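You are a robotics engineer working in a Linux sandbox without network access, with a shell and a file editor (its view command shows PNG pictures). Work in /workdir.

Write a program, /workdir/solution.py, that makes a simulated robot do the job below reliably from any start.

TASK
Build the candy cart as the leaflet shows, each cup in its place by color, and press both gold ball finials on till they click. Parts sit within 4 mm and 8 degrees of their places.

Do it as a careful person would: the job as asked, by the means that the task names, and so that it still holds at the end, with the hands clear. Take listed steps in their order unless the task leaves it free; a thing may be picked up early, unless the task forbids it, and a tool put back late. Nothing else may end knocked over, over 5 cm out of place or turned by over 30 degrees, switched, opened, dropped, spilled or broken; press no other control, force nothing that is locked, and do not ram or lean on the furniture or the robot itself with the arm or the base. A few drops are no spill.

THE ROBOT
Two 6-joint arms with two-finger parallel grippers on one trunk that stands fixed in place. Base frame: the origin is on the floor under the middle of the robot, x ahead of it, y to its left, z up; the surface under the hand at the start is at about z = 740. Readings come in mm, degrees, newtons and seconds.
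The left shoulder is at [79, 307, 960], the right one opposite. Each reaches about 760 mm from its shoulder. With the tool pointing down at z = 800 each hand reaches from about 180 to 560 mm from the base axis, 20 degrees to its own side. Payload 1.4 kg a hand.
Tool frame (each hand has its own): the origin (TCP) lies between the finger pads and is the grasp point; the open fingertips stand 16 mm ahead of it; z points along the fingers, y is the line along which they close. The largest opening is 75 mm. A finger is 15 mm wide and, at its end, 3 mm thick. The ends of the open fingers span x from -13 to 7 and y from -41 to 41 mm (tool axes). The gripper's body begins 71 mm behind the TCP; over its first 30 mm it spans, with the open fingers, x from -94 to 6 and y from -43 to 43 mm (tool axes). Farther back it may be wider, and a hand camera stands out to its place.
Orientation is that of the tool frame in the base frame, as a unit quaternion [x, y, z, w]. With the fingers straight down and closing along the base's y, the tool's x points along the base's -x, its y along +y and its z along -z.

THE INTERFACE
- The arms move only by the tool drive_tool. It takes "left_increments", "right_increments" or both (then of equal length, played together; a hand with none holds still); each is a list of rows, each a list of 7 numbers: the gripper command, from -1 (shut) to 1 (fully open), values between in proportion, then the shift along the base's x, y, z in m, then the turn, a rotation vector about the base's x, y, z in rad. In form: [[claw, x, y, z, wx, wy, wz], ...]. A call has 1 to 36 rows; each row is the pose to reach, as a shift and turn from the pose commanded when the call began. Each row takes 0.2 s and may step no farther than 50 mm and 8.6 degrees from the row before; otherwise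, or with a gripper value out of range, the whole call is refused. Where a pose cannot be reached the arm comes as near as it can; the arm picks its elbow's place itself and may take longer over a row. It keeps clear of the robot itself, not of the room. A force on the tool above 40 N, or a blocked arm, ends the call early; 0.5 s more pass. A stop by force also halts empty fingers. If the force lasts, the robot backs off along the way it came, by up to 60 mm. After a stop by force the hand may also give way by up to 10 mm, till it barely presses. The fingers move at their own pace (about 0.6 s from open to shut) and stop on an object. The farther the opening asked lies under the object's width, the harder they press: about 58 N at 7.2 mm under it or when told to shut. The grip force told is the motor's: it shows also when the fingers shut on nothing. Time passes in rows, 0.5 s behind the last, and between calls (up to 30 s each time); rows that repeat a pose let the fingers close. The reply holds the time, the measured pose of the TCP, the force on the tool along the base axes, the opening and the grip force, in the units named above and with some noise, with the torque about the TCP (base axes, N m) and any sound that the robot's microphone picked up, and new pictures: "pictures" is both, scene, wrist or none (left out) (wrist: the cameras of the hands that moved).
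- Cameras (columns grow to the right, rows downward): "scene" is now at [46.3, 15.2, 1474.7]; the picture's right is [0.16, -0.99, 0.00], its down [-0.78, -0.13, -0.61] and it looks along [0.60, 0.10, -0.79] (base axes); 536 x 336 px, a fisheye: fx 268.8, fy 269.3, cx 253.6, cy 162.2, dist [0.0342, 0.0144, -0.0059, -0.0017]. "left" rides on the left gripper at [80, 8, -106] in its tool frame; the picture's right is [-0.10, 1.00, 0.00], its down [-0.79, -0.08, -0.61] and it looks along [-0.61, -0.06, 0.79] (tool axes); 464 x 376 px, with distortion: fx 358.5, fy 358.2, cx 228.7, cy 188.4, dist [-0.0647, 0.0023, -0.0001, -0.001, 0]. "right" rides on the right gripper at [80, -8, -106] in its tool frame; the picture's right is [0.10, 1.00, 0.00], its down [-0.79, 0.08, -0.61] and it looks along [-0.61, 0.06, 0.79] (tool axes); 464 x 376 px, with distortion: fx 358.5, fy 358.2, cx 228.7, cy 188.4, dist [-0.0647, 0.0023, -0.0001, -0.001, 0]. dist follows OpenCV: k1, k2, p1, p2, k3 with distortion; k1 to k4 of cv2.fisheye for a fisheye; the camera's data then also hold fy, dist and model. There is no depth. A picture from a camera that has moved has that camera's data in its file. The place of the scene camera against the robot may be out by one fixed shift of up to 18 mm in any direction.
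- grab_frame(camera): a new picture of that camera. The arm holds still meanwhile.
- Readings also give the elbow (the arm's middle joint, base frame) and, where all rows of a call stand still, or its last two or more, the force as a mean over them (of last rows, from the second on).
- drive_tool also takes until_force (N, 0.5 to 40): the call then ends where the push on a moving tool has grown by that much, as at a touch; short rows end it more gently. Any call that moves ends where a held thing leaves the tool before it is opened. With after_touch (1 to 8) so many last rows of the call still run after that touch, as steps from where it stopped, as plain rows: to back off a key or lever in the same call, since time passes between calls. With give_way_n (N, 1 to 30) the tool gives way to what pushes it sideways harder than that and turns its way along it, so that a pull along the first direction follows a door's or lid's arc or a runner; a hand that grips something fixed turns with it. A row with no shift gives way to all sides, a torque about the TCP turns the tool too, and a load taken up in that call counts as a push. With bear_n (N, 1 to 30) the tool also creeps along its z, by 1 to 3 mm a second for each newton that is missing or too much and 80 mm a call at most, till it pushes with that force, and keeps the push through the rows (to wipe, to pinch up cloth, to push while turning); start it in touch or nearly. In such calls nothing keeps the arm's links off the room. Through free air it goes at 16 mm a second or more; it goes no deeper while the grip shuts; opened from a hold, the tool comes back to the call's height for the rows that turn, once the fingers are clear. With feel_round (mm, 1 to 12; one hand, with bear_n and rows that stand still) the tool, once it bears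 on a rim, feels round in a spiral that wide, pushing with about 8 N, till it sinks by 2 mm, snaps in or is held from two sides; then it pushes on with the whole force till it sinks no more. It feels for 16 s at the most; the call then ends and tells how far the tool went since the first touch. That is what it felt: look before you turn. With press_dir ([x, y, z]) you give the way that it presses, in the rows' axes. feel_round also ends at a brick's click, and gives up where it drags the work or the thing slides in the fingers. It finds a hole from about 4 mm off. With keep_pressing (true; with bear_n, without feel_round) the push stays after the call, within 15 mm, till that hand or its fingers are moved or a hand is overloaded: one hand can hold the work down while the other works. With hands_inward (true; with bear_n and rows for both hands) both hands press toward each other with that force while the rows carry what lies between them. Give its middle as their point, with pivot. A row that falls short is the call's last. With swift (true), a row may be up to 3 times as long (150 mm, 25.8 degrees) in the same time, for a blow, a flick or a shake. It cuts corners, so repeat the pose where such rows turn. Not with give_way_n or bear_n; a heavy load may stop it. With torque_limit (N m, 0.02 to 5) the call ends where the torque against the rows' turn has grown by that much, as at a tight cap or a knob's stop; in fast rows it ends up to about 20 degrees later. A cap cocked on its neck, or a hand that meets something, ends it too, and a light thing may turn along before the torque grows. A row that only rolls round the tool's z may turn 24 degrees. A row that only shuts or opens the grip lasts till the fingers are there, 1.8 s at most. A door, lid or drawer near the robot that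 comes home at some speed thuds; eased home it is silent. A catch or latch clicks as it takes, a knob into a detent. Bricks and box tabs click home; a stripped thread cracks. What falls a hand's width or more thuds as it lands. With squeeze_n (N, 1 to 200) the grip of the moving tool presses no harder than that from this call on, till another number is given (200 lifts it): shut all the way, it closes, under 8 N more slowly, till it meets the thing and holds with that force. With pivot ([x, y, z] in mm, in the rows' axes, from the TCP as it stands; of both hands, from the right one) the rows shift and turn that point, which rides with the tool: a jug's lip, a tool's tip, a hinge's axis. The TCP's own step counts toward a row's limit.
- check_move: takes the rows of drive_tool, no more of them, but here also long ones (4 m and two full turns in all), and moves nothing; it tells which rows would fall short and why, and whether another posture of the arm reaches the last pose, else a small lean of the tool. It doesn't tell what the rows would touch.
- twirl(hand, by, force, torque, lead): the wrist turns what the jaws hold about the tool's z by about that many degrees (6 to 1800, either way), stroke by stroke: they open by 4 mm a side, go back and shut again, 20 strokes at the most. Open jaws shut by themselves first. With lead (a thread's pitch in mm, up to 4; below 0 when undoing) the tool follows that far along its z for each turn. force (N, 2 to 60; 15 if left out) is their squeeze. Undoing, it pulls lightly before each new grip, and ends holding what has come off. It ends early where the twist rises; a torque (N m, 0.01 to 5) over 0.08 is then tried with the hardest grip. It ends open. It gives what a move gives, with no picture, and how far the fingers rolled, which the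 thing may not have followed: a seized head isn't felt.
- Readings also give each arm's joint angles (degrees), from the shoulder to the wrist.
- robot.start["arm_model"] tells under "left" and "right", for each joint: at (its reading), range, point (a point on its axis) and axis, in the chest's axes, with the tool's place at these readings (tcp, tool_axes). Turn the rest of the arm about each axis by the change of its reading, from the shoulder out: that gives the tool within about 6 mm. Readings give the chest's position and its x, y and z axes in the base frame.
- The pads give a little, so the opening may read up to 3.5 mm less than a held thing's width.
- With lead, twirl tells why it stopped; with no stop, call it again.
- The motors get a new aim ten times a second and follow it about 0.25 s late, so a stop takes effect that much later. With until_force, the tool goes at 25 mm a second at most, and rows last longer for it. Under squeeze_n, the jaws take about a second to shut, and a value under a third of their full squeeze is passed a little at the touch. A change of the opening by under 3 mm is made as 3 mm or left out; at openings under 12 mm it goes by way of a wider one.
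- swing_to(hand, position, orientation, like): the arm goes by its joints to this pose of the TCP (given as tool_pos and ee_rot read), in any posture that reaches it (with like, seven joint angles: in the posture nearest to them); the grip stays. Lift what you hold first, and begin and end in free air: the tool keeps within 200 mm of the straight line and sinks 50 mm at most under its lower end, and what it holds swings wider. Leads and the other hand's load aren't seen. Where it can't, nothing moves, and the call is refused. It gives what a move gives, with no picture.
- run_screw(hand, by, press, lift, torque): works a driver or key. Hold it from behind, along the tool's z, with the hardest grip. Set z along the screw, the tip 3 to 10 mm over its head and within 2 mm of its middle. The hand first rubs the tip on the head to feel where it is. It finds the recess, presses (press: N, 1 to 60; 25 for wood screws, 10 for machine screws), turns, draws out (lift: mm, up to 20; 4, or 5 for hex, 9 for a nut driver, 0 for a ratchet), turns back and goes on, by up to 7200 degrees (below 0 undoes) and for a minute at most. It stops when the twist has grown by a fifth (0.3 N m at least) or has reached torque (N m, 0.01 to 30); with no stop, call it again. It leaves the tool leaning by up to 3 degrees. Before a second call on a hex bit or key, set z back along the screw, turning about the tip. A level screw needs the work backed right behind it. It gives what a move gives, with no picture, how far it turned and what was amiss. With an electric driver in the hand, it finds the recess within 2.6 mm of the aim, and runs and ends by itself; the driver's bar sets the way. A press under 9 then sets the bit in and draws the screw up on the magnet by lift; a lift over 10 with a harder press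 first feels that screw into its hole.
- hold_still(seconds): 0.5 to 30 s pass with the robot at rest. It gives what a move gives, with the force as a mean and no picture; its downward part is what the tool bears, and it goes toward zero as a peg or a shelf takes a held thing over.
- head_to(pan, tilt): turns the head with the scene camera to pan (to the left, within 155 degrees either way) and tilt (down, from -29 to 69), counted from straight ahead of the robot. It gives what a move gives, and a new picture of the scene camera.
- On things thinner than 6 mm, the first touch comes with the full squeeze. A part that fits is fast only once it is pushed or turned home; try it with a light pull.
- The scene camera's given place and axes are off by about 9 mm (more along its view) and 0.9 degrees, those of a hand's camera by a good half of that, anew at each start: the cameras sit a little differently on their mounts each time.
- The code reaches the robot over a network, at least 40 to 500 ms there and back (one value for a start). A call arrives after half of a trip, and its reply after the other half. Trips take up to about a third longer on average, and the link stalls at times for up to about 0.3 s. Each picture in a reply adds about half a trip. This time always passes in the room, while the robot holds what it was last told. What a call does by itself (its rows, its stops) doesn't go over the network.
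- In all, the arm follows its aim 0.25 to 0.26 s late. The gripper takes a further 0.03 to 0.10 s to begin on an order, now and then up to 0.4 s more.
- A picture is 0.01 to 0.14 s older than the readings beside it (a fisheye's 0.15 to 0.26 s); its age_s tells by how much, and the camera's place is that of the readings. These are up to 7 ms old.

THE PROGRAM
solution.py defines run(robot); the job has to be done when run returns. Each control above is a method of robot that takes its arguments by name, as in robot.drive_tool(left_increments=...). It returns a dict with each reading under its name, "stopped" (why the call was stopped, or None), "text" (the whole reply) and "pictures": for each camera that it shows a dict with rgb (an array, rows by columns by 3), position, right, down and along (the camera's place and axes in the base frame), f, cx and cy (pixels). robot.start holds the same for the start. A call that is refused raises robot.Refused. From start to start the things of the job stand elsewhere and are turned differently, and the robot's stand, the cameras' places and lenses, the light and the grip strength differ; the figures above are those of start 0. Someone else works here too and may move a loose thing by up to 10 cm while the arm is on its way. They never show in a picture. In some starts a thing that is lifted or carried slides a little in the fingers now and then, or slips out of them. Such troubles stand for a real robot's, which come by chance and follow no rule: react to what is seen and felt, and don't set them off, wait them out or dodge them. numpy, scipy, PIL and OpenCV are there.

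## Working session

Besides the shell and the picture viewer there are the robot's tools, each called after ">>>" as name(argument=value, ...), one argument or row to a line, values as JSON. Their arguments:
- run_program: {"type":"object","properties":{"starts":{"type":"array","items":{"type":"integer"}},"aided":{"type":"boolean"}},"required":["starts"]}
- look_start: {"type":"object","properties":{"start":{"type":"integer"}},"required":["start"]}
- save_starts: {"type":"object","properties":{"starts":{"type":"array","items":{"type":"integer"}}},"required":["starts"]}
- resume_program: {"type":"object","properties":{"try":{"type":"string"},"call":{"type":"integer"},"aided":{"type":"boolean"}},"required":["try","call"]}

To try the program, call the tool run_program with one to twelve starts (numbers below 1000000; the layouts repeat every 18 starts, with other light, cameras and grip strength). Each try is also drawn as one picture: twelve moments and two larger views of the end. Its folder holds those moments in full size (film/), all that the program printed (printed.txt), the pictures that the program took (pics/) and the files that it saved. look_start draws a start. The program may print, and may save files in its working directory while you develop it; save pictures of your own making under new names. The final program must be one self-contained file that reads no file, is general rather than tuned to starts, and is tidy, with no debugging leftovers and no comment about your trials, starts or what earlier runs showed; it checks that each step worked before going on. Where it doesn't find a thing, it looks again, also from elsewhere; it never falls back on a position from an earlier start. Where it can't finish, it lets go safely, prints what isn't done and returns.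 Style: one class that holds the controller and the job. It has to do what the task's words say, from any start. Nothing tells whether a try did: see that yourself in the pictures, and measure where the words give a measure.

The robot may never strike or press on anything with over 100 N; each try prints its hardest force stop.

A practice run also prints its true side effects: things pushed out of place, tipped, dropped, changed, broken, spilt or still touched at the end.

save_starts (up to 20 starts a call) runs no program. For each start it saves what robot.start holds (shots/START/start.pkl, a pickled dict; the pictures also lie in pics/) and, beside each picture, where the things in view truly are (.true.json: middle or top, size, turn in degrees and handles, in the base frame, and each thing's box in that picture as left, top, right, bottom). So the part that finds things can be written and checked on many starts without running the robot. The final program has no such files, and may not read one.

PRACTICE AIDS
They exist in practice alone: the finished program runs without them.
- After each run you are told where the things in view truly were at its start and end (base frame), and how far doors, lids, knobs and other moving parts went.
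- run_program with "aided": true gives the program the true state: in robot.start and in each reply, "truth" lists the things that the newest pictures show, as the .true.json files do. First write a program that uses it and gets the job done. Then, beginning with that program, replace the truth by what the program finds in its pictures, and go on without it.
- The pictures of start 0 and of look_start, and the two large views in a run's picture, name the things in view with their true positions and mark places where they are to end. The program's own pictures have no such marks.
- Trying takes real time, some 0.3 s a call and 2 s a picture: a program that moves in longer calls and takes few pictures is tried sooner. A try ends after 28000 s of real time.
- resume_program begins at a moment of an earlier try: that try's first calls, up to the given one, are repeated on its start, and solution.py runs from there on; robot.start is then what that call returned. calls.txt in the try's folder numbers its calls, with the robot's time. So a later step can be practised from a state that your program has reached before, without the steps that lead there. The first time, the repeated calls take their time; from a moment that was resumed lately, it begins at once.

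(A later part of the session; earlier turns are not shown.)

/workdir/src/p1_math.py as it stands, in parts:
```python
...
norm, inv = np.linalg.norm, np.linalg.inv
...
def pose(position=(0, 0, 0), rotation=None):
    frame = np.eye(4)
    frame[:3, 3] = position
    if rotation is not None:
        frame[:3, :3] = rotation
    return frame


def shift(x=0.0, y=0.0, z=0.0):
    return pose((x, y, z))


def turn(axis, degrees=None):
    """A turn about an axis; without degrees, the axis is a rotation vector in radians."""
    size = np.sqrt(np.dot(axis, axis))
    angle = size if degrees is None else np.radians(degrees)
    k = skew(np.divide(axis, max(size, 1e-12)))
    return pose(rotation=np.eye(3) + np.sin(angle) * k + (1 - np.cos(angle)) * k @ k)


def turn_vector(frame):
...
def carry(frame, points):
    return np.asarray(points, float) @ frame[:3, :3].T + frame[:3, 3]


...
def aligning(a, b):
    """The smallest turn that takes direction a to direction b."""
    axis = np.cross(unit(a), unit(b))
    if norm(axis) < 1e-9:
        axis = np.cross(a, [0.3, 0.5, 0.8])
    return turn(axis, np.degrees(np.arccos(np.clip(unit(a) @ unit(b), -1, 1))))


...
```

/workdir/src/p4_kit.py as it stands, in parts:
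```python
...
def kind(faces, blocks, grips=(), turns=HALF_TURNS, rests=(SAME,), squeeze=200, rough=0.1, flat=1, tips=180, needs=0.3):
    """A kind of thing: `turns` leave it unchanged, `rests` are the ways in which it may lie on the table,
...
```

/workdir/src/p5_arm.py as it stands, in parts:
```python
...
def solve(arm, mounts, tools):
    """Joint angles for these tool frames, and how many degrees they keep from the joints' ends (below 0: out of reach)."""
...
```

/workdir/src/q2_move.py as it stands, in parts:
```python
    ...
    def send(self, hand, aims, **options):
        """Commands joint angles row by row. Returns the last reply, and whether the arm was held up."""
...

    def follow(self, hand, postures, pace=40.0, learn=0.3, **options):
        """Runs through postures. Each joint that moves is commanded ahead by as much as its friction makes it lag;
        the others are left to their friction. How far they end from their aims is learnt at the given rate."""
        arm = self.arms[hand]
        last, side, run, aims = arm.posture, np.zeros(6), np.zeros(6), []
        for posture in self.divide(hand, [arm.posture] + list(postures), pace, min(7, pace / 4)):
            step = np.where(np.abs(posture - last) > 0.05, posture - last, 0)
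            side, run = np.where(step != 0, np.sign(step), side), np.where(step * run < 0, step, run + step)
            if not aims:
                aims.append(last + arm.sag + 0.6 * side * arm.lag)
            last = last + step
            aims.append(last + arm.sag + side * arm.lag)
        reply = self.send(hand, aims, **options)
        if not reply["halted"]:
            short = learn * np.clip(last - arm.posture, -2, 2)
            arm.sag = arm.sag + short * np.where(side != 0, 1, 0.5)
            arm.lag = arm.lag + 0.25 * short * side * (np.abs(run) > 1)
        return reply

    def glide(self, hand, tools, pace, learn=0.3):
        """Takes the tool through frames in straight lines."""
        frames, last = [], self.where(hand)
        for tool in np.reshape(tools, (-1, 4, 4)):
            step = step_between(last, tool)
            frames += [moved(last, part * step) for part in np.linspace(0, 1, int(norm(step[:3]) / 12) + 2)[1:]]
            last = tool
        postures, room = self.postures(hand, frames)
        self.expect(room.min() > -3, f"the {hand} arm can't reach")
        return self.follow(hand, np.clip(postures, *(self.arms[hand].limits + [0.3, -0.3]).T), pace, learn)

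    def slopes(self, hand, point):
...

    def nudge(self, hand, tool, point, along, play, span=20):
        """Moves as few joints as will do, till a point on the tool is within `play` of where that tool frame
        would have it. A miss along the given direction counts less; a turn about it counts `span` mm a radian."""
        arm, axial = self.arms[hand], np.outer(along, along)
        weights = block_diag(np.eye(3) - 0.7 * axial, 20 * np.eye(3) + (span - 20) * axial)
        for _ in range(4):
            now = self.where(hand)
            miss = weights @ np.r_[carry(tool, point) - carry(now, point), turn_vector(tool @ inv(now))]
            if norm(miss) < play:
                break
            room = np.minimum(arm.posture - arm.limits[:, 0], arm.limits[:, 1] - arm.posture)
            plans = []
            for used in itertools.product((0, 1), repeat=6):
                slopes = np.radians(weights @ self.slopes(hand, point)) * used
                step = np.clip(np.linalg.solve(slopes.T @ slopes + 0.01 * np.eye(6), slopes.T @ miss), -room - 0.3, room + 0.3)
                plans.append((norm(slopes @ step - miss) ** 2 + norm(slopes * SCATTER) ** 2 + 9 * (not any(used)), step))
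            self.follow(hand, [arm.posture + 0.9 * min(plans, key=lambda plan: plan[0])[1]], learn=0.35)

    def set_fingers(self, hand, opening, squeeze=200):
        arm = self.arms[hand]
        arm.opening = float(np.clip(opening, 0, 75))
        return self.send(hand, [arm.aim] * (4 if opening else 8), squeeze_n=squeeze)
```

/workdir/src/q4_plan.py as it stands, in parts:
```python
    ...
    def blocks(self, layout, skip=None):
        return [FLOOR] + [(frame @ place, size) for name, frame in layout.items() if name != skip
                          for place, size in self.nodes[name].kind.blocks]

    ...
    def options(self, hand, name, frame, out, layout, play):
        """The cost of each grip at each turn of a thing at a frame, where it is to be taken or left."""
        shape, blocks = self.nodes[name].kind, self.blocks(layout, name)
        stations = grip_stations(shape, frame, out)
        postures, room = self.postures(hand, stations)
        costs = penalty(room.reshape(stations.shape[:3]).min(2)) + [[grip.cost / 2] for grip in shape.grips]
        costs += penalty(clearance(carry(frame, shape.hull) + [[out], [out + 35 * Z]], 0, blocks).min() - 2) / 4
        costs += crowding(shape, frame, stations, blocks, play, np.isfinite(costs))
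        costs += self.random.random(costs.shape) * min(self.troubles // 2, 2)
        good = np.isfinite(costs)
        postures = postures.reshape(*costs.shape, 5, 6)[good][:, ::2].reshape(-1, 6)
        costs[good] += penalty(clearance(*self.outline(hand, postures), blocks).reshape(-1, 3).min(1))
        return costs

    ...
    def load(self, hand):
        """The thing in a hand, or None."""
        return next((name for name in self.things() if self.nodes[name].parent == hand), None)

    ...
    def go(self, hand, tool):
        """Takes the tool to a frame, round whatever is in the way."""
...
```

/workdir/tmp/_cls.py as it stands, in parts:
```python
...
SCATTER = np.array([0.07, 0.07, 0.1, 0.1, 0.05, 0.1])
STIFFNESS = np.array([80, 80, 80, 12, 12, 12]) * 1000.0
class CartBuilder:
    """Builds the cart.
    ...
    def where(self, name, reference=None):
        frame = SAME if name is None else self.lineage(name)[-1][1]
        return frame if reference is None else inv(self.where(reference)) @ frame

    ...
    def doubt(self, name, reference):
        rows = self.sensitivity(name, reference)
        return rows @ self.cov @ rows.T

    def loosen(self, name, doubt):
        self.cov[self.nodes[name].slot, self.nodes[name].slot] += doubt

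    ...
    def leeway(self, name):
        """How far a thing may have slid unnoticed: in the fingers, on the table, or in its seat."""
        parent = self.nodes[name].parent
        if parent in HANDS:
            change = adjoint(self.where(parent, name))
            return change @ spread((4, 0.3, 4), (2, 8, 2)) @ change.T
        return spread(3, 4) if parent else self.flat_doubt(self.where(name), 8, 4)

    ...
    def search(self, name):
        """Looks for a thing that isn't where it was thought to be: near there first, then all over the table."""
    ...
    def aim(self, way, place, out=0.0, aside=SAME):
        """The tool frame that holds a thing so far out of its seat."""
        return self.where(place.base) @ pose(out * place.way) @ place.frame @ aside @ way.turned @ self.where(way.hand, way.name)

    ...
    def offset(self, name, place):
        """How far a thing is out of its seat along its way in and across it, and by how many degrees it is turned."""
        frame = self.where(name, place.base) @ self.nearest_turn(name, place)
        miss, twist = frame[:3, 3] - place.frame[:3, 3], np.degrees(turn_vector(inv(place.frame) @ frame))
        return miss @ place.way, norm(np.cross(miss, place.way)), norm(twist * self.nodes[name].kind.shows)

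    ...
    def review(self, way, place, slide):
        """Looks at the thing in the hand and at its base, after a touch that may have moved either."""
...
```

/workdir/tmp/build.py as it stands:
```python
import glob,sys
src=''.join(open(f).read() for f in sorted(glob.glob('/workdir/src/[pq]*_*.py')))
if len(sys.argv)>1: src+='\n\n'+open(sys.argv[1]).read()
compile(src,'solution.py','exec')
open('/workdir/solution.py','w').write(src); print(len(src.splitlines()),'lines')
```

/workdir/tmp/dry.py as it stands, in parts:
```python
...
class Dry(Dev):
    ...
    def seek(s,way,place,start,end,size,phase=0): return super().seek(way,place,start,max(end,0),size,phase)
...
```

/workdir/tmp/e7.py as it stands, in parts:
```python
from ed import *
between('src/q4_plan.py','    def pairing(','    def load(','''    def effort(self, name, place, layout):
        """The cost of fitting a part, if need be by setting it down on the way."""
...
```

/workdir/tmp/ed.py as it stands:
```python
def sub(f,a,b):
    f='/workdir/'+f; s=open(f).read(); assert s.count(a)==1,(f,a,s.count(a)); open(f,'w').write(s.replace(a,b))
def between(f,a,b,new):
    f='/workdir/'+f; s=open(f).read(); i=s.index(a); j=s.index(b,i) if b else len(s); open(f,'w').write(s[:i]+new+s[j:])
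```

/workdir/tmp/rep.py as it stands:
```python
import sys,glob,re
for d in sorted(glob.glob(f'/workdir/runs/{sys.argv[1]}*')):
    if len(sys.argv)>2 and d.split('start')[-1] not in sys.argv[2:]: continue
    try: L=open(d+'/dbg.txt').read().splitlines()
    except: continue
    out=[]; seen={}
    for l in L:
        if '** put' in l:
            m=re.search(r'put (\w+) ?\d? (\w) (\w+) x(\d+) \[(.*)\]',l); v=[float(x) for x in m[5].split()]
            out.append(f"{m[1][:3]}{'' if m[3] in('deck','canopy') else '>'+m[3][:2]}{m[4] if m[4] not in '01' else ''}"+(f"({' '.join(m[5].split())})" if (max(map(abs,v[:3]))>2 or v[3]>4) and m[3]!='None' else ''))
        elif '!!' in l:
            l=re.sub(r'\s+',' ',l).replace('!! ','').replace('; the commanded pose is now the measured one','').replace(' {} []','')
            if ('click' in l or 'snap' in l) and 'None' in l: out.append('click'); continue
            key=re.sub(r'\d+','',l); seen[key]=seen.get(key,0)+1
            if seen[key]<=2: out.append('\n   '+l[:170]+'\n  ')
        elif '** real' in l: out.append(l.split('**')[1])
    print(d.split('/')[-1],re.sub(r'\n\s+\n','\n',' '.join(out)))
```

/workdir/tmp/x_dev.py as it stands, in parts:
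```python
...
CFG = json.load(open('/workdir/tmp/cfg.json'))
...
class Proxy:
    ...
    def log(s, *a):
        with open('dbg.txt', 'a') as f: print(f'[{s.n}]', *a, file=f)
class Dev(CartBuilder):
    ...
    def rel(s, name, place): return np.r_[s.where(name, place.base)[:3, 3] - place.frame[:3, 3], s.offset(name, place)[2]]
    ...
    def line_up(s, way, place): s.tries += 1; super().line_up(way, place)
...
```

```bash
cd /workdir/tmp; cat > e8.py <<'EOF'
from ed import *
sub('src/q4_plan.py',"[[out], [out + 35 * Z]], 0, blocks).min() - 2) / 4","[[out], [out + 35 * Z]], 0, blocks[1:]).min() - 2) / 4")
between('src/q2_move.py','    def nudge(','    def set_fingers','''    def few_joints(self, hand, tool, point, along, span):
        """How far a point on the tool is from where that tool frame would have it, and the surest step to there: each
        joint that moves adds its scatter. A miss along the given direction counts less; a turn about it `span` mm a radian."""
        arm, axial, now = self.arms[hand], np.outer(along, along), self.where(hand)
        weights = block_diag(np.eye(3) - 0.7 * axial, 20 * np.eye(3) + (span - 20) * axial)
        miss = weights @ np.r_[carry(tool, point) - carry(now, point), turn_vector(tool @ inv(now))]
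        room, plans = np.minimum(arm.posture - arm.limits[:, 0], arm.limits[:, 1] - arm.posture), []
        for used in list(itertools.product((0, 1), repeat=6))[1:]:
            slopes = np.radians(weights @ self.slopes(hand, point)) * used
            step = np.clip(np.linalg.solve(slopes.T @ slopes + 0.01 * np.eye(6), slopes.T @ miss), -room - 0.3, room + 0.3)
            plans.append((norm(slopes @ step - miss) ** 2 + norm(slopes * SCATTER) ** 2, step))
        return norm(miss), min(plans, key=lambda plan: plan[0])[1]

    def nudge(self, hand, tool, point, along, play, span=20):
        """Corrects the arm till a point on the tool is within `play` of where that tool frame would have it."""
        for tries in range(7):
            miss, step = self.few_joints(hand, tool, point, along, span)
            if miss < play + 0.06 * tries:
                break
            self.follow(hand, [self.arms[hand].posture + 0.9 * step], learn=0.35)

    def strain(self, hand, point, force):
        """By how much the joints have to be commanded ahead for a point on the tool to push with a force."""
        return np.degrees(force @ self.slopes(hand, point)[:3] / STIFFNESS)

''')
sub('src/q2_move.py',"pace=40.0, learn=0.3, **options):","pace=40.0, learn=0.3, strain=0):")
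sub('src/q2_move.py',"        reply = self.send(hand, aims, **options)\n","        reply = self.send(hand, aims + np.linspace(0, 3, len(aims)).clip(0, 1)[:, None] * strain)\n")
sub('src/q2_move.py',"def glide(self, hand, tools, pace, learn=0.3):","def glide(self, hand, tools, pace, learn=0.3, strain=0):")
sub('src/q2_move.py',"pace, learn)\n","pace, learn, strain)\n")
EOF
python3 e8.py; cat > x_bench.py <<'EOF'
class Bench(Dev):
    def follow(s, hand, postures, pace=40.0, learn=0.3, strain=0):
        a = s.arms[hand]; before = dict(hand=hand, start=a.posture, path=np.array(postures), aim0=a.aim, sag=a.sag, lag=a.lag, learn=learn, pace=pace, n=s.robot.n, load=s.load(hand))
        r = super().follow(hand, postures, pace, learn, strain); MOVES.append({**before, 'aim': a.aim, 'end': a.posture}); return r
    def trial(s, way, place, method, k):
        hand, name = way.hand, way.name; arm = s.arms[hand]
        s.line_up(way, place); r0 = s.rel(name, place)
        point, out = s.where(name, hand)[:3, 3], s.where(place.base)[:3, :3] @ place.way
        if method == 'A': s.glide(hand, s.aim(way, place, place.depth - 4), 2.5, 0)
        if method == 'B':
            step = s.few_joints(hand, s.aim(way, place, place.depth - 1.5), point, out, place.span)[1]
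            step *= (place.depth - 5 - s.offset(name, place)[0]) / (out @ s.slopes(hand, point)[:3] @ np.radians(step))
            s.follow(hand, [arm.posture + step], 1.5, 0); s.robot.log('    step', step * 10)
        if method == 'C': CartBuilder.seek(s, way, place, place.depth + 1.5, place.depth - 4, 1.5, k)
        if method == 'D':
            goals = []
            for part in np.linspace(0, 1, 33):
                size = 1.8 * min(1, 0.3 + part * 1.5)
                if len(s.nodes[name].kind.turns) > 2: aside = pose(carry(aligning(Z, place.way) @ turn(Z, 1260 * part + 57 * k), 2.2 * part * X))
                else: aside = shift(0.5 * size * np.sin(part * 5 * np.pi + k), size * np.sin(part * 8 * np.pi)) @ turn(Z, size * np.sin(part * 5 * np.pi + k) * 8 / place.span)
                goals.append(s.aim(way, place, place.depth + max(1.5 - 12 * part, -1), aside))
            s.glide(hand, goals, 10, 0, s.strain(hand, point, -1.3 * out))
        r1 = s.rel(name, place)
        s.send(hand, np.linspace(arm.aim, arm.posture + arm.sag + s.strain(hand, point, -3 * out), 4)[1:]); r2 = s.rel(name, place)
        s.send(hand, np.linspace(arm.aim, arm.posture + arm.sag, 3)[1:])
        s.robot.log('TRIAL', name.split()[0], method, place.depth, r0[:3], r1[:3], r2[:3])
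        s.glide(hand, pose((place.depth + 4 - s.offset(name, place)[0]) * out) @ s.where(hand), 4, 0)
    def insert(s, way, place):
        if place.base == 'deck':
            s.go(way.hand, s.aim(way, place, place.depth + 10)); s.loosen(way.name, s.leeway(way.name) / 16); s.review(way, place, 0.5)
            s.robot.log('doubt', way.name, np.sqrt(np.linalg.eigvalsh(s.doubt(way.name, way.hand)[:3, :3])))
            for k, method in enumerate('ABCDBADCBABD'): s.trial(way, place, method, k)
        pickle.dump(MOVES, open('moves.pkl', 'wb')); super().insert(way, place)
    def next_seats(s):
        for n in ('wheel 1', 'wheel 2', 'handle', 'purple'): s.seats[n] = int(n.endswith('2'))
        return super().next_seats()
MOVES = []; Dev = Bench; CFG['stop'] = 'canopy'
EOF
cat x_dev.py x_bench.py > x_tmp.py; python3 build.py x_tmp.py; OMP_NUM_THREADS=1 timeout 500 python3 dry.py 5 | cut -c1-900; grep -c TRIAL /tmp/dry/5/dbg.txt; grep -A1 " step \[" /tmp/dry/5/dbg.txt | awk 'NR%12<3' | head -12
```

```text
2004 lines
5 739 5499 deckrNone pin1l pin2r tealr oranger rail1l rail2l upright2l upright1l canopyr ball2r ball1r boardl [] ["ght', 'left'] [482.  192.7 945.5] [ 0.  -0.8 -0.6]"] [738] ** real 40 cpu 40
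108
[28]     step [ 0.  10.6  0.  -6.4  0.   0. ]
[30] TRIAL pin B 11 [ 0.1  0.  13.8] [-0. -0.  6.] [ 6.9 -1.6 -3.3]
--
[103]     step [ 0.  10.1  0.  -5.8  0.   0. ]
[105] TRIAL pin B 11 [-0. -0. 14.] [-0.   0.1  6. ] [ 3.8  4.3 -3.8]
--
[178]     step [ 0.   8.9  0.  -4.8  0.   0. ]
[180] TRIAL teal B 6 [ 0. -0.  9.] [0.  0.1 1. ] [  8.3   9.6 -16.4]
--
[252]     step [ 0.   9.1  0.  -4.9  0.  -2.7]
[254] TRIAL orange B 6 [ 0.1 -0.1  9. ] [-0.   0.1  1. ] [  5.3   7.  -12.8]
--
```

>>> run_program(
  starts=[23,24,31],
)

```text
start 23: the program ran to its end; ended at 1802 s after 1368 calls; force stops 0; side effects: none; picture: runs/031_start23/film.png
truly, at the start (base frame, mm): plywood cart deck middle [514.0, 76.0, 784.0], turned 95.0 degrees; pink cart wheel middle [345.0, 357.0, 791.0], turned -90.0 degrees; gold axle pin middle [443.0, -410.0, 754.0], turned -1.0 degrees; white scalloped rail middle [405.0, 305.0, 765.0], turned -90.0 degrees; white cart upright middle [530.0, 350.0, 817.0], turned -90.0 degrees; pink cart wheel middle [345.0, 253.0, 791.0], turned -90.0 degrees; gold axle pin middle [439.0, -108.0, 754.0], turned 94.0 degrees; white scalloped rail middle [465.0, 305.0, 765.0], turned -90.0 degrees; white cart upright middle [530.0, 260.0, 817.0], turned -90.0 degrees; teal candy cup middle [400.0, -207.0, 757.0], turned 79.0 degrees; orange candy cup middle [451.0, -287.0, 757.0], turned 16.0 degrees; purple candy cup middle [491.0, -194.0, 757.0], turned 1.0 degrees; striped canopy middle [590.0, -282.0, 759.0], turned 90.0 degrees; candy chalkboard middle [335.0, -237.0, 784.0], turned -90.0 degrees; cart handle middle [325.0, 70.0, 761.0], turned 0.0 degrees; gold ball finial middle [302.0, -321.0, 751.0], turned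 -78.0 degrees
truly, at the end (base frame, mm): plywood cart deck middle [485.0, 34.0, 784.0], turned 161.0 degrees; pink cart wheel middle [345.0, 357.0, 791.0], turned -90.0 degrees; gold axle pin middle [412.0, -18.0, 794.0], turned 86.0 degrees; white scalloped rail middle [450.0, 4.0, 812.0], turned -19.0 degrees; white cart upright middle [553.0, 10.0, 864.0], turned -109.0 degrees; pink cart wheel middle [345.0, 253.0, 791.0], turned -90.0 degrees; gold axle pin middle [458.0, 120.0, 794.0], turned -56.0 degrees; white scalloped rail middle [476.0, 78.0, 812.0], turned 161.0 degrees; white cart upright middle [373.0, 72.0, 864.0], turned -109.0 degrees; teal candy cup middle [514.0, 24.0, 817.0], turned 106.0 degrees; orange candy cup middle [464.0, 42.0, 817.0], turned -15.0 degrees; purple candy cup middle [491.0, -194.0, 757.0], turned 1.0 degrees; striped canopy middle [590.0, -282.0, 759.0], turned 90.0 degrees; candy chalkboard middle [335.0, -237.0, 784.0], turned -90.0 degrees; cart handle middle [325.0, 70.0, 761.0], turned 0.0 degrees; gold ball finial middle [302.0, -321.0, 751.0], turned -78.0 degrees

start 24: the program ran to its end; ended at 2417 s after 1688 calls; force stops 0; side effects: none; picture: runs/031_start24/film.png
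truly, at the start (base frame, mm): plywood cart deck middle [527.0, 103.0, 784.0], turned 112.0 degrees; pink cart wheel middle [345.0, 407.0, 791.0], turned -90.0 degrees; gold axle pin middle [567.0, -152.0, 754.0], turned 125.0 degrees; white scalloped rail middle [405.0, 355.0, 765.0], turned -90.0 degrees; white cart upright middle [530.0, 400.0, 817.0], turned -90.0 degrees; pink cart wheel middle [345.0, 303.0, 791.0], turned -90.0 degrees; gold axle pin middle [573.0, -225.0, 754.0], turned -142.0 degrees; white scalloped rail middle [465.0, 355.0, 765.0], turned -90.0 degrees; white cart upright middle [530.0, 310.0, 817.0], turned -90.0 degrees; teal candy cup middle [460.0, -206.0, 757.0], turned -98.0 degrees; orange candy cup middle [319.0, -354.0, 757.0], turned 97.0 degrees; purple candy cup middle [416.0, -131.0, 757.0], turned -53.0 degrees; striped canopy middle [722.0, -284.0, 759.0], turned -32.0 degrees; candy chalkboard middle [335.0, -187.0, 784.0], turned -90.0 degrees; cart handle middle [325.0, 120.0, 761.0], turned 0.0 degrees; gold ball finial middle [456.0, -262.0, 751.0], turned 10.0 degrees
truly, at the end (base frame, mm): plywood cart deck middle [393.0, 12.0, 784.0], turned 29.0 degrees; pink cart wheel middle [345.0, 407.0, 791.0], turned -90.0 degrees; white scalloped rail middle [432.0, -10.0, 812.0], turned -151.0 degrees; white cart upright middle [496.0, 70.0, 864.0], turned 119.0 degrees; pink cart wheel middle [345.0, 303.0, 791.0], turned -90.0 degrees; gold axle pin middle [475.0, -25.0, 794.0], turned -46.0 degrees; white scalloped rail middle [394.0, 58.0, 812.0], turned -151.0 degrees; white cart upright middle [330.0, -23.0, 864.0], turned -61.0 degrees; teal candy cup middle [367.0, -3.0, 817.0], turned -100.0 degrees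; orange candy cup middle [413.0, 23.0, 817.0], turned 144.0 degrees; purple candy cup middle [416.0, -131.0, 757.0], turned -53.0 degrees; striped canopy middle [722.0, -284.0, 759.0], turned -32.0 degrees; candy chalkboard middle [335.0, -187.0, 784.0], turned -90.0 degrees; cart handle middle [325.0, 120.0, 761.0], turned 0.0 degrees; gold ball finial middle [456.0, -262.0, 751.0], turned 10.0 degrees; gold ball finial middle [351.0, -248.0, 751.0], turned -45.0 degrees

start 31: the program ran to its end; ended at 701 s after 450 calls; force stops 0; side effects: none; picture: runs/031_start31/film.png
truly, at the start (base frame, mm): plywood cart deck middle [455.0, 129.0, 784.0], turned -2.0 degrees; pink cart wheel middle [295.0, 407.0, 791.0], turned -90.0 degrees; gold axle pin middle [249.0, -288.0, 754.0], turned 105.0 degrees; white scalloped rail middle [355.0, 355.0, 765.0], turned -90.0 degrees; white cart upright middle [480.0, 400.0, 817.0], turned -90.0 degrees; pink cart wheel middle [295.0, 303.0, 791.0], turned -90.0 degrees; gold axle pin middle [538.0, -7.0, 754.0], turned 117.0 degrees; white scalloped rail middle [415.0, 355.0, 765.0], turned -90.0 degrees; white cart upright middle [480.0, 310.0, 817.0], turned -90.0 degrees; teal candy cup middle [348.0, -242.0, 757.0], turned 60.0 degrees; orange candy cup middle [310.0, -327.0, 757.0], turned 157.0 degrees; purple candy cup middle [469.0, -29.0, 757.0], turned 77.0 degrees; striped canopy middle [518.0, -316.0, 759.0], turned 85.0 degrees; candy chalkboard middle [285.0, -187.0, 784.0], turned -90.0 degrees; cart handle middle [275.0, 120.0, 761.0], turned 0.0 degrees; gold ball finial middle [346.0, -159.0, 751.0], turned -98.0 degrees
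truly, at the end (base frame, mm): plywood cart deck middle [443.0, 131.0, 784.0], turned -166.0 degrees; pink cart wheel middle [295.0, 407.0, 791.0], turned -90.0 degrees; white scalloped rail middle [355.0, 355.0, 765.0], turned -90.0 degrees; white cart upright middle [480.0, 400.0, 817.0], turned -90.0 degrees; pink cart wheel middle [295.0, 303.0, 791.0], turned -90.0 degrees; white scalloped rail middle [415.0, 355.0, 765.0], turned -90.0 degrees; white cart upright middle [480.0, 310.0, 817.0], turned -90.0 degrees; teal candy cup middle [348.0, -242.0, 757.0], turned 60.0 degrees; orange candy cup middle [310.0, -327.0, 757.0], turned 157.0 degrees; purple candy cup middle [469.0, -29.0, 757.0], turned 77.0 degrees; striped canopy middle [518.0, -316.0, 759.0], turned 85.0 degrees; candy chalkboard middle [285.0, -187.0, 784.0], turned -90.0 degrees; cart handle middle [275.0, 120.0, 761.0], turned 0.0 degrees; gold ball finial middle [346.0, -159.0, 751.0], turned -98.0 degrees; gold ball finial middle [262.0, -250.0, 751.0], turned -178.0 degrees; white bearing disc middle [285.0, -645.0, 744.0], turned -90.0 degrees
no arm can fit the pin 1
no arm can fit the pin 1
no arm can fit the pin 1
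no arm can fit the pin 1
no arm can fit the pin 1
no arm can fit the pin 1
```

```bash
cd /workdir/tmp; python3 rep.py 031; cat > trials.py <<'EOF'
import sys,glob,re,numpy as np,collections
np.set_printoptions(precision=1,suppress=True)
R=collections.defaultdict(list)
for d in sorted(glob.glob(f'/workdir/runs/{sys.argv[1]}*')):
    row=[]
    for l in open(d+'/dbg.txt'):
        if 'doubt' in l: row.append(' | '+l.split('doubt')[1].strip().split()[0][:3]+l.split()[-1].strip('[]')+' ')
        m=re.search(r'TRIAL (\w+) (\w) ([\d.]+) \[(.*)\] \[(.*)\] \[(.*)\]',l)
        if m:
            dp=float(m[3]); a,b,c=[np.array(m[k].split(),float)-[0,0,dp] for k in(4,5,6)]; p='cup' if dp==6 else m[1]
            R[p,m[2]].append((a,b,c)); row.append(m[2] if c[2]<-4 else m[2].lower())
    print(d[-2:],''.join(row))
for k in sorted(R):
    a,b,c=np.array(R[k]).transpose(1,0,2); ok=c[:,2]<-4
    print(k,len(a),'in at once',(b[:,2]<-1.5).sum(),'after push',ok.sum(),'lineup',np.sqrt(((a-[0,0,2.2])**2).mean(0)),'end',np.sqrt((b[:,:2]**2).mean(0)),'fail z',np.percentile(b[~ok,2],[0,50,100]) if (~ok).any() else '',np.percentile(c[~ok,2],[0,50,100]) if (~ok).any() else '')
EOF
python3 trials.py 031
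```

```text
031_start23 dec>No pin14 pin13 tea13 ora13(0.7 0.1 2.3 1.3) rai13 rai13 upr13 upr13  real 2136 cpu 191
031_start24 dec>No pin13(0.6 1.1 -2.5 0.4) pin17(-0. 0.8 -2.1 2.3) tea13 ora13 rai22 rai13 upr13 upr17  real 2816 cpu 289
031_start31 dec>No pin13 pin13(-4.3 0.1 0.4 2.) 
   [448] find pin 1 4 True [414.6 48.6 781.4] -> [504.6 87.1 746.3] [-0.9 -0.5 -0. ]
   [448] TROUBLE no arm can fit the pin 1
   [448] TROUBLE no arm can fit the pin 1
    real 1349 cpu 650
23  | pin1.3 abcdbaDcbAbd | pin1.3 abCDBAdcBAbd | tea1.2 ABcDbADCBABD | ora1.2 AbcDBADcbAbD | rai0.7 ABcDbADCbABD | rai0.6 ABcDbADCbABD | upr1.2 ABcdBADcbABD | upr0.7 abCDbADcbAbD
24  | pin1.3 ABCdbadcbabd | pin1.3 aBCDBaDCbabD | tea1.2 aBCDBADCbaBD | ora1.2 ABCDBADCBABD | rai0.8 aBcdbAdcbabD | rai0.8 abcdbADCbabd | upr0.7 abCDbaDCbabd | upr1.6 abcdbadcbabd
31  | pin1.3 aBCdbaDCbabd | pin1.4 abcDbadCbabd
('cup', 'A') 12 in at once 12 after push 10 lineup [0.3 0.5 1. ] end [1.  0.8] fail z [-2.4 -2.  -1.7] [-3.6 -3.5 -3.5]
('cup', 'B') 16 in at once 14 after push 11 lineup [0.4 0.3 0.7] end [1.3 1.8] fail z [-3.4 -1.7 -0.9] [-3.5 -1.7 -1.3]
('cup', 'C') 8 in at once 4 after push 5 lineup [0.4 0.5 1.1] end [1.2 2.2] fail z [-1.3 -0.9 -0.7] [-1.9 -1.8 -0.9]
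('cup', 'D') 12 in at once 12 after push 12 lineup [0.4 0.3 0.7] end [1.1 2.1] fail z  
('pin', 'A') 18 in at once 9 after push 4 lineup [0.5 0.4 0.7] end [1.1 0.7] fail z [-2.2 -1.  -0.3] [-2.8 -1.5  0. ]
('pin', 'B') 24 in at once 18 after push 6 lineup [0.5 0.4 0.8] end [1.3 0.7] fail z [-3.  -1.9 -0.3] [-3.8 -1.9 -0.6]
('pin', 'C') 12 in at once 8 after push 7 lineup [0.3 0.4 0.5] end [1.7 1.7] fail z [-2.4 -1.1 -0.5] [-3.3 -2.  -0.7]
('pin', 'D') 18 in at once 14 after push 7 lineup [0.5 0.3 0.6] end [2.6 1.3] fail z [-2.7 -2.  -0.4] [-2.8 -2.2 -0.9]
('rail', 'A') 12 in at once 8 after push 8 lineup [0.3 0.3 0.5] end [0.8 1.2] fail z [-0.4  0.   0.5] [-2.1 -0.3  0.1]
('rail', 'B') 16 in at once 6 after push 5 lineup [0.5 0.2 1. ] end [1.4 1.6] fail z [-1.7 -0.7  1.3] [-3.7 -0.4  1.6]
('rail', 'C') 8 in at once 3 after push 3 lineup [0.4 0.3 0.6] end [1.5 2. ] fail z [-0.4  0.8  1.6] [-0.4  0.1  0.6]
('rail', 'D') 12 in at once 8 after push 8 lineup [0.3 0.3 0.8] end [1.7 1.2] fail z [0.6 0.8 1. ] [0.  0.1 0.4]
('upright', 'A') 12 in at once 5 after push 5 lineup [0.3 0.3 0.7] end [0.8 1.4] fail z [-1.2 -0.6  0.2] [-2.2 -1.1  0.4]
('upright', 'B') 16 in at once 4 after push 3 lineup [0.6 0.4 0.5] end [1.3 1.2] fail z [-2.2 -0.3  0.8] [-2.3 -0.1  1. ]
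('upright', 'C') 8 in at once 3 after push 3 lineup [0.9 0.5 0.6] end [1.8 1.4] fail z [-0.9 -0.3  0.4] [-1.4 -0.7  0.7]
('upright', 'D') 12 in at once 7 after push 7 lineup [0.3 0.4 0.6] end [1.9 1. ] fail z [-1.1 -0.5  0.3] [-1.5 -1.   0.1]
```

```bash
cd /workdir; ls; wc -l src/*.py; ls tmp | head -100; ls runs | tail -20
```

```text
pics
runs
shots
solution.py
src
start0
tmp
   110 src/p1_math.py
    80 src/p2_mesh.py
   303 src/p3_vision.py
   236 src/p4_kit.py
   134 src/p5_arm.py
   128 src/q1_belief.py
    91 src/q2_move.py
   259 src/q3_look.py
   225 src/q4_plan.py
   221 src/q5_hand.py
   110 src/q6_job.py
  1897 total
P_canopy.pkl
P_cradle.pkl
P_deck.pkl
P_finger.pkl
P_handle.pkl
P_pin.pkl
P_rail.pkl
P_upright.pkl
P_wheel.pkl
_cls.py
a.png
a1.py
a2.py
a3.py
a4.py
a_play.py
a_rep.py
a_rep2.py
ana.py
ana2.py
ana2_0.pkl
ana2_15.pkl
ana3.py
b.png
base0.py
build.py
cal010.pkl
cal1.py
cal2.py
cal3.py
cal4.py
cal4_0.pkl
cal4_1.pkl
cal5.py
cal6.py
cfg.json
cl0.pkl
cl9.pkl
deckposes.pkl
deckposes2.pkl
det.py
dev.py
dry.py
e1.py
e2.py
e3.py
e4.py
e5.py
e6.py
e7.py
e8.py
ed.py
end.py
fine1.py
kin.py
layouts.py
lib.py
m_ball.py
m_deck.py
m_deck2.py
m_finger.py
m_finger2.py
m_more.py
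m_more2.py
m_parts.py
mock.py
mont.py
o1.txt
o2.txt
plan.py
rep.py
see.py
seeks.py
show.py
stiff.py
surv.py
t.py
top.py
trials.py
w0.pkl
w1.pkl
w10.pkl
w11.pkl
w12.pkl
w13.pkl
w14.pkl
w15.pkl
w16.pkl
w17.pkl
w2.pkl
w3.pkl
w4.pkl
w5.pkl
w6.pkl
w7.pkl
w8.pkl
w9.pkl
why.py
x_bench.py
x_both.py
021_start1
022_start1
023_start1
024_start1
025_start1
026_start1
027_start19
027_start20
027_start21
028_start18
028_start22
028_start23
028_start24
028_start25
028_start29
029_start10
030_start10
031_start23
031_start24
031_start31
```

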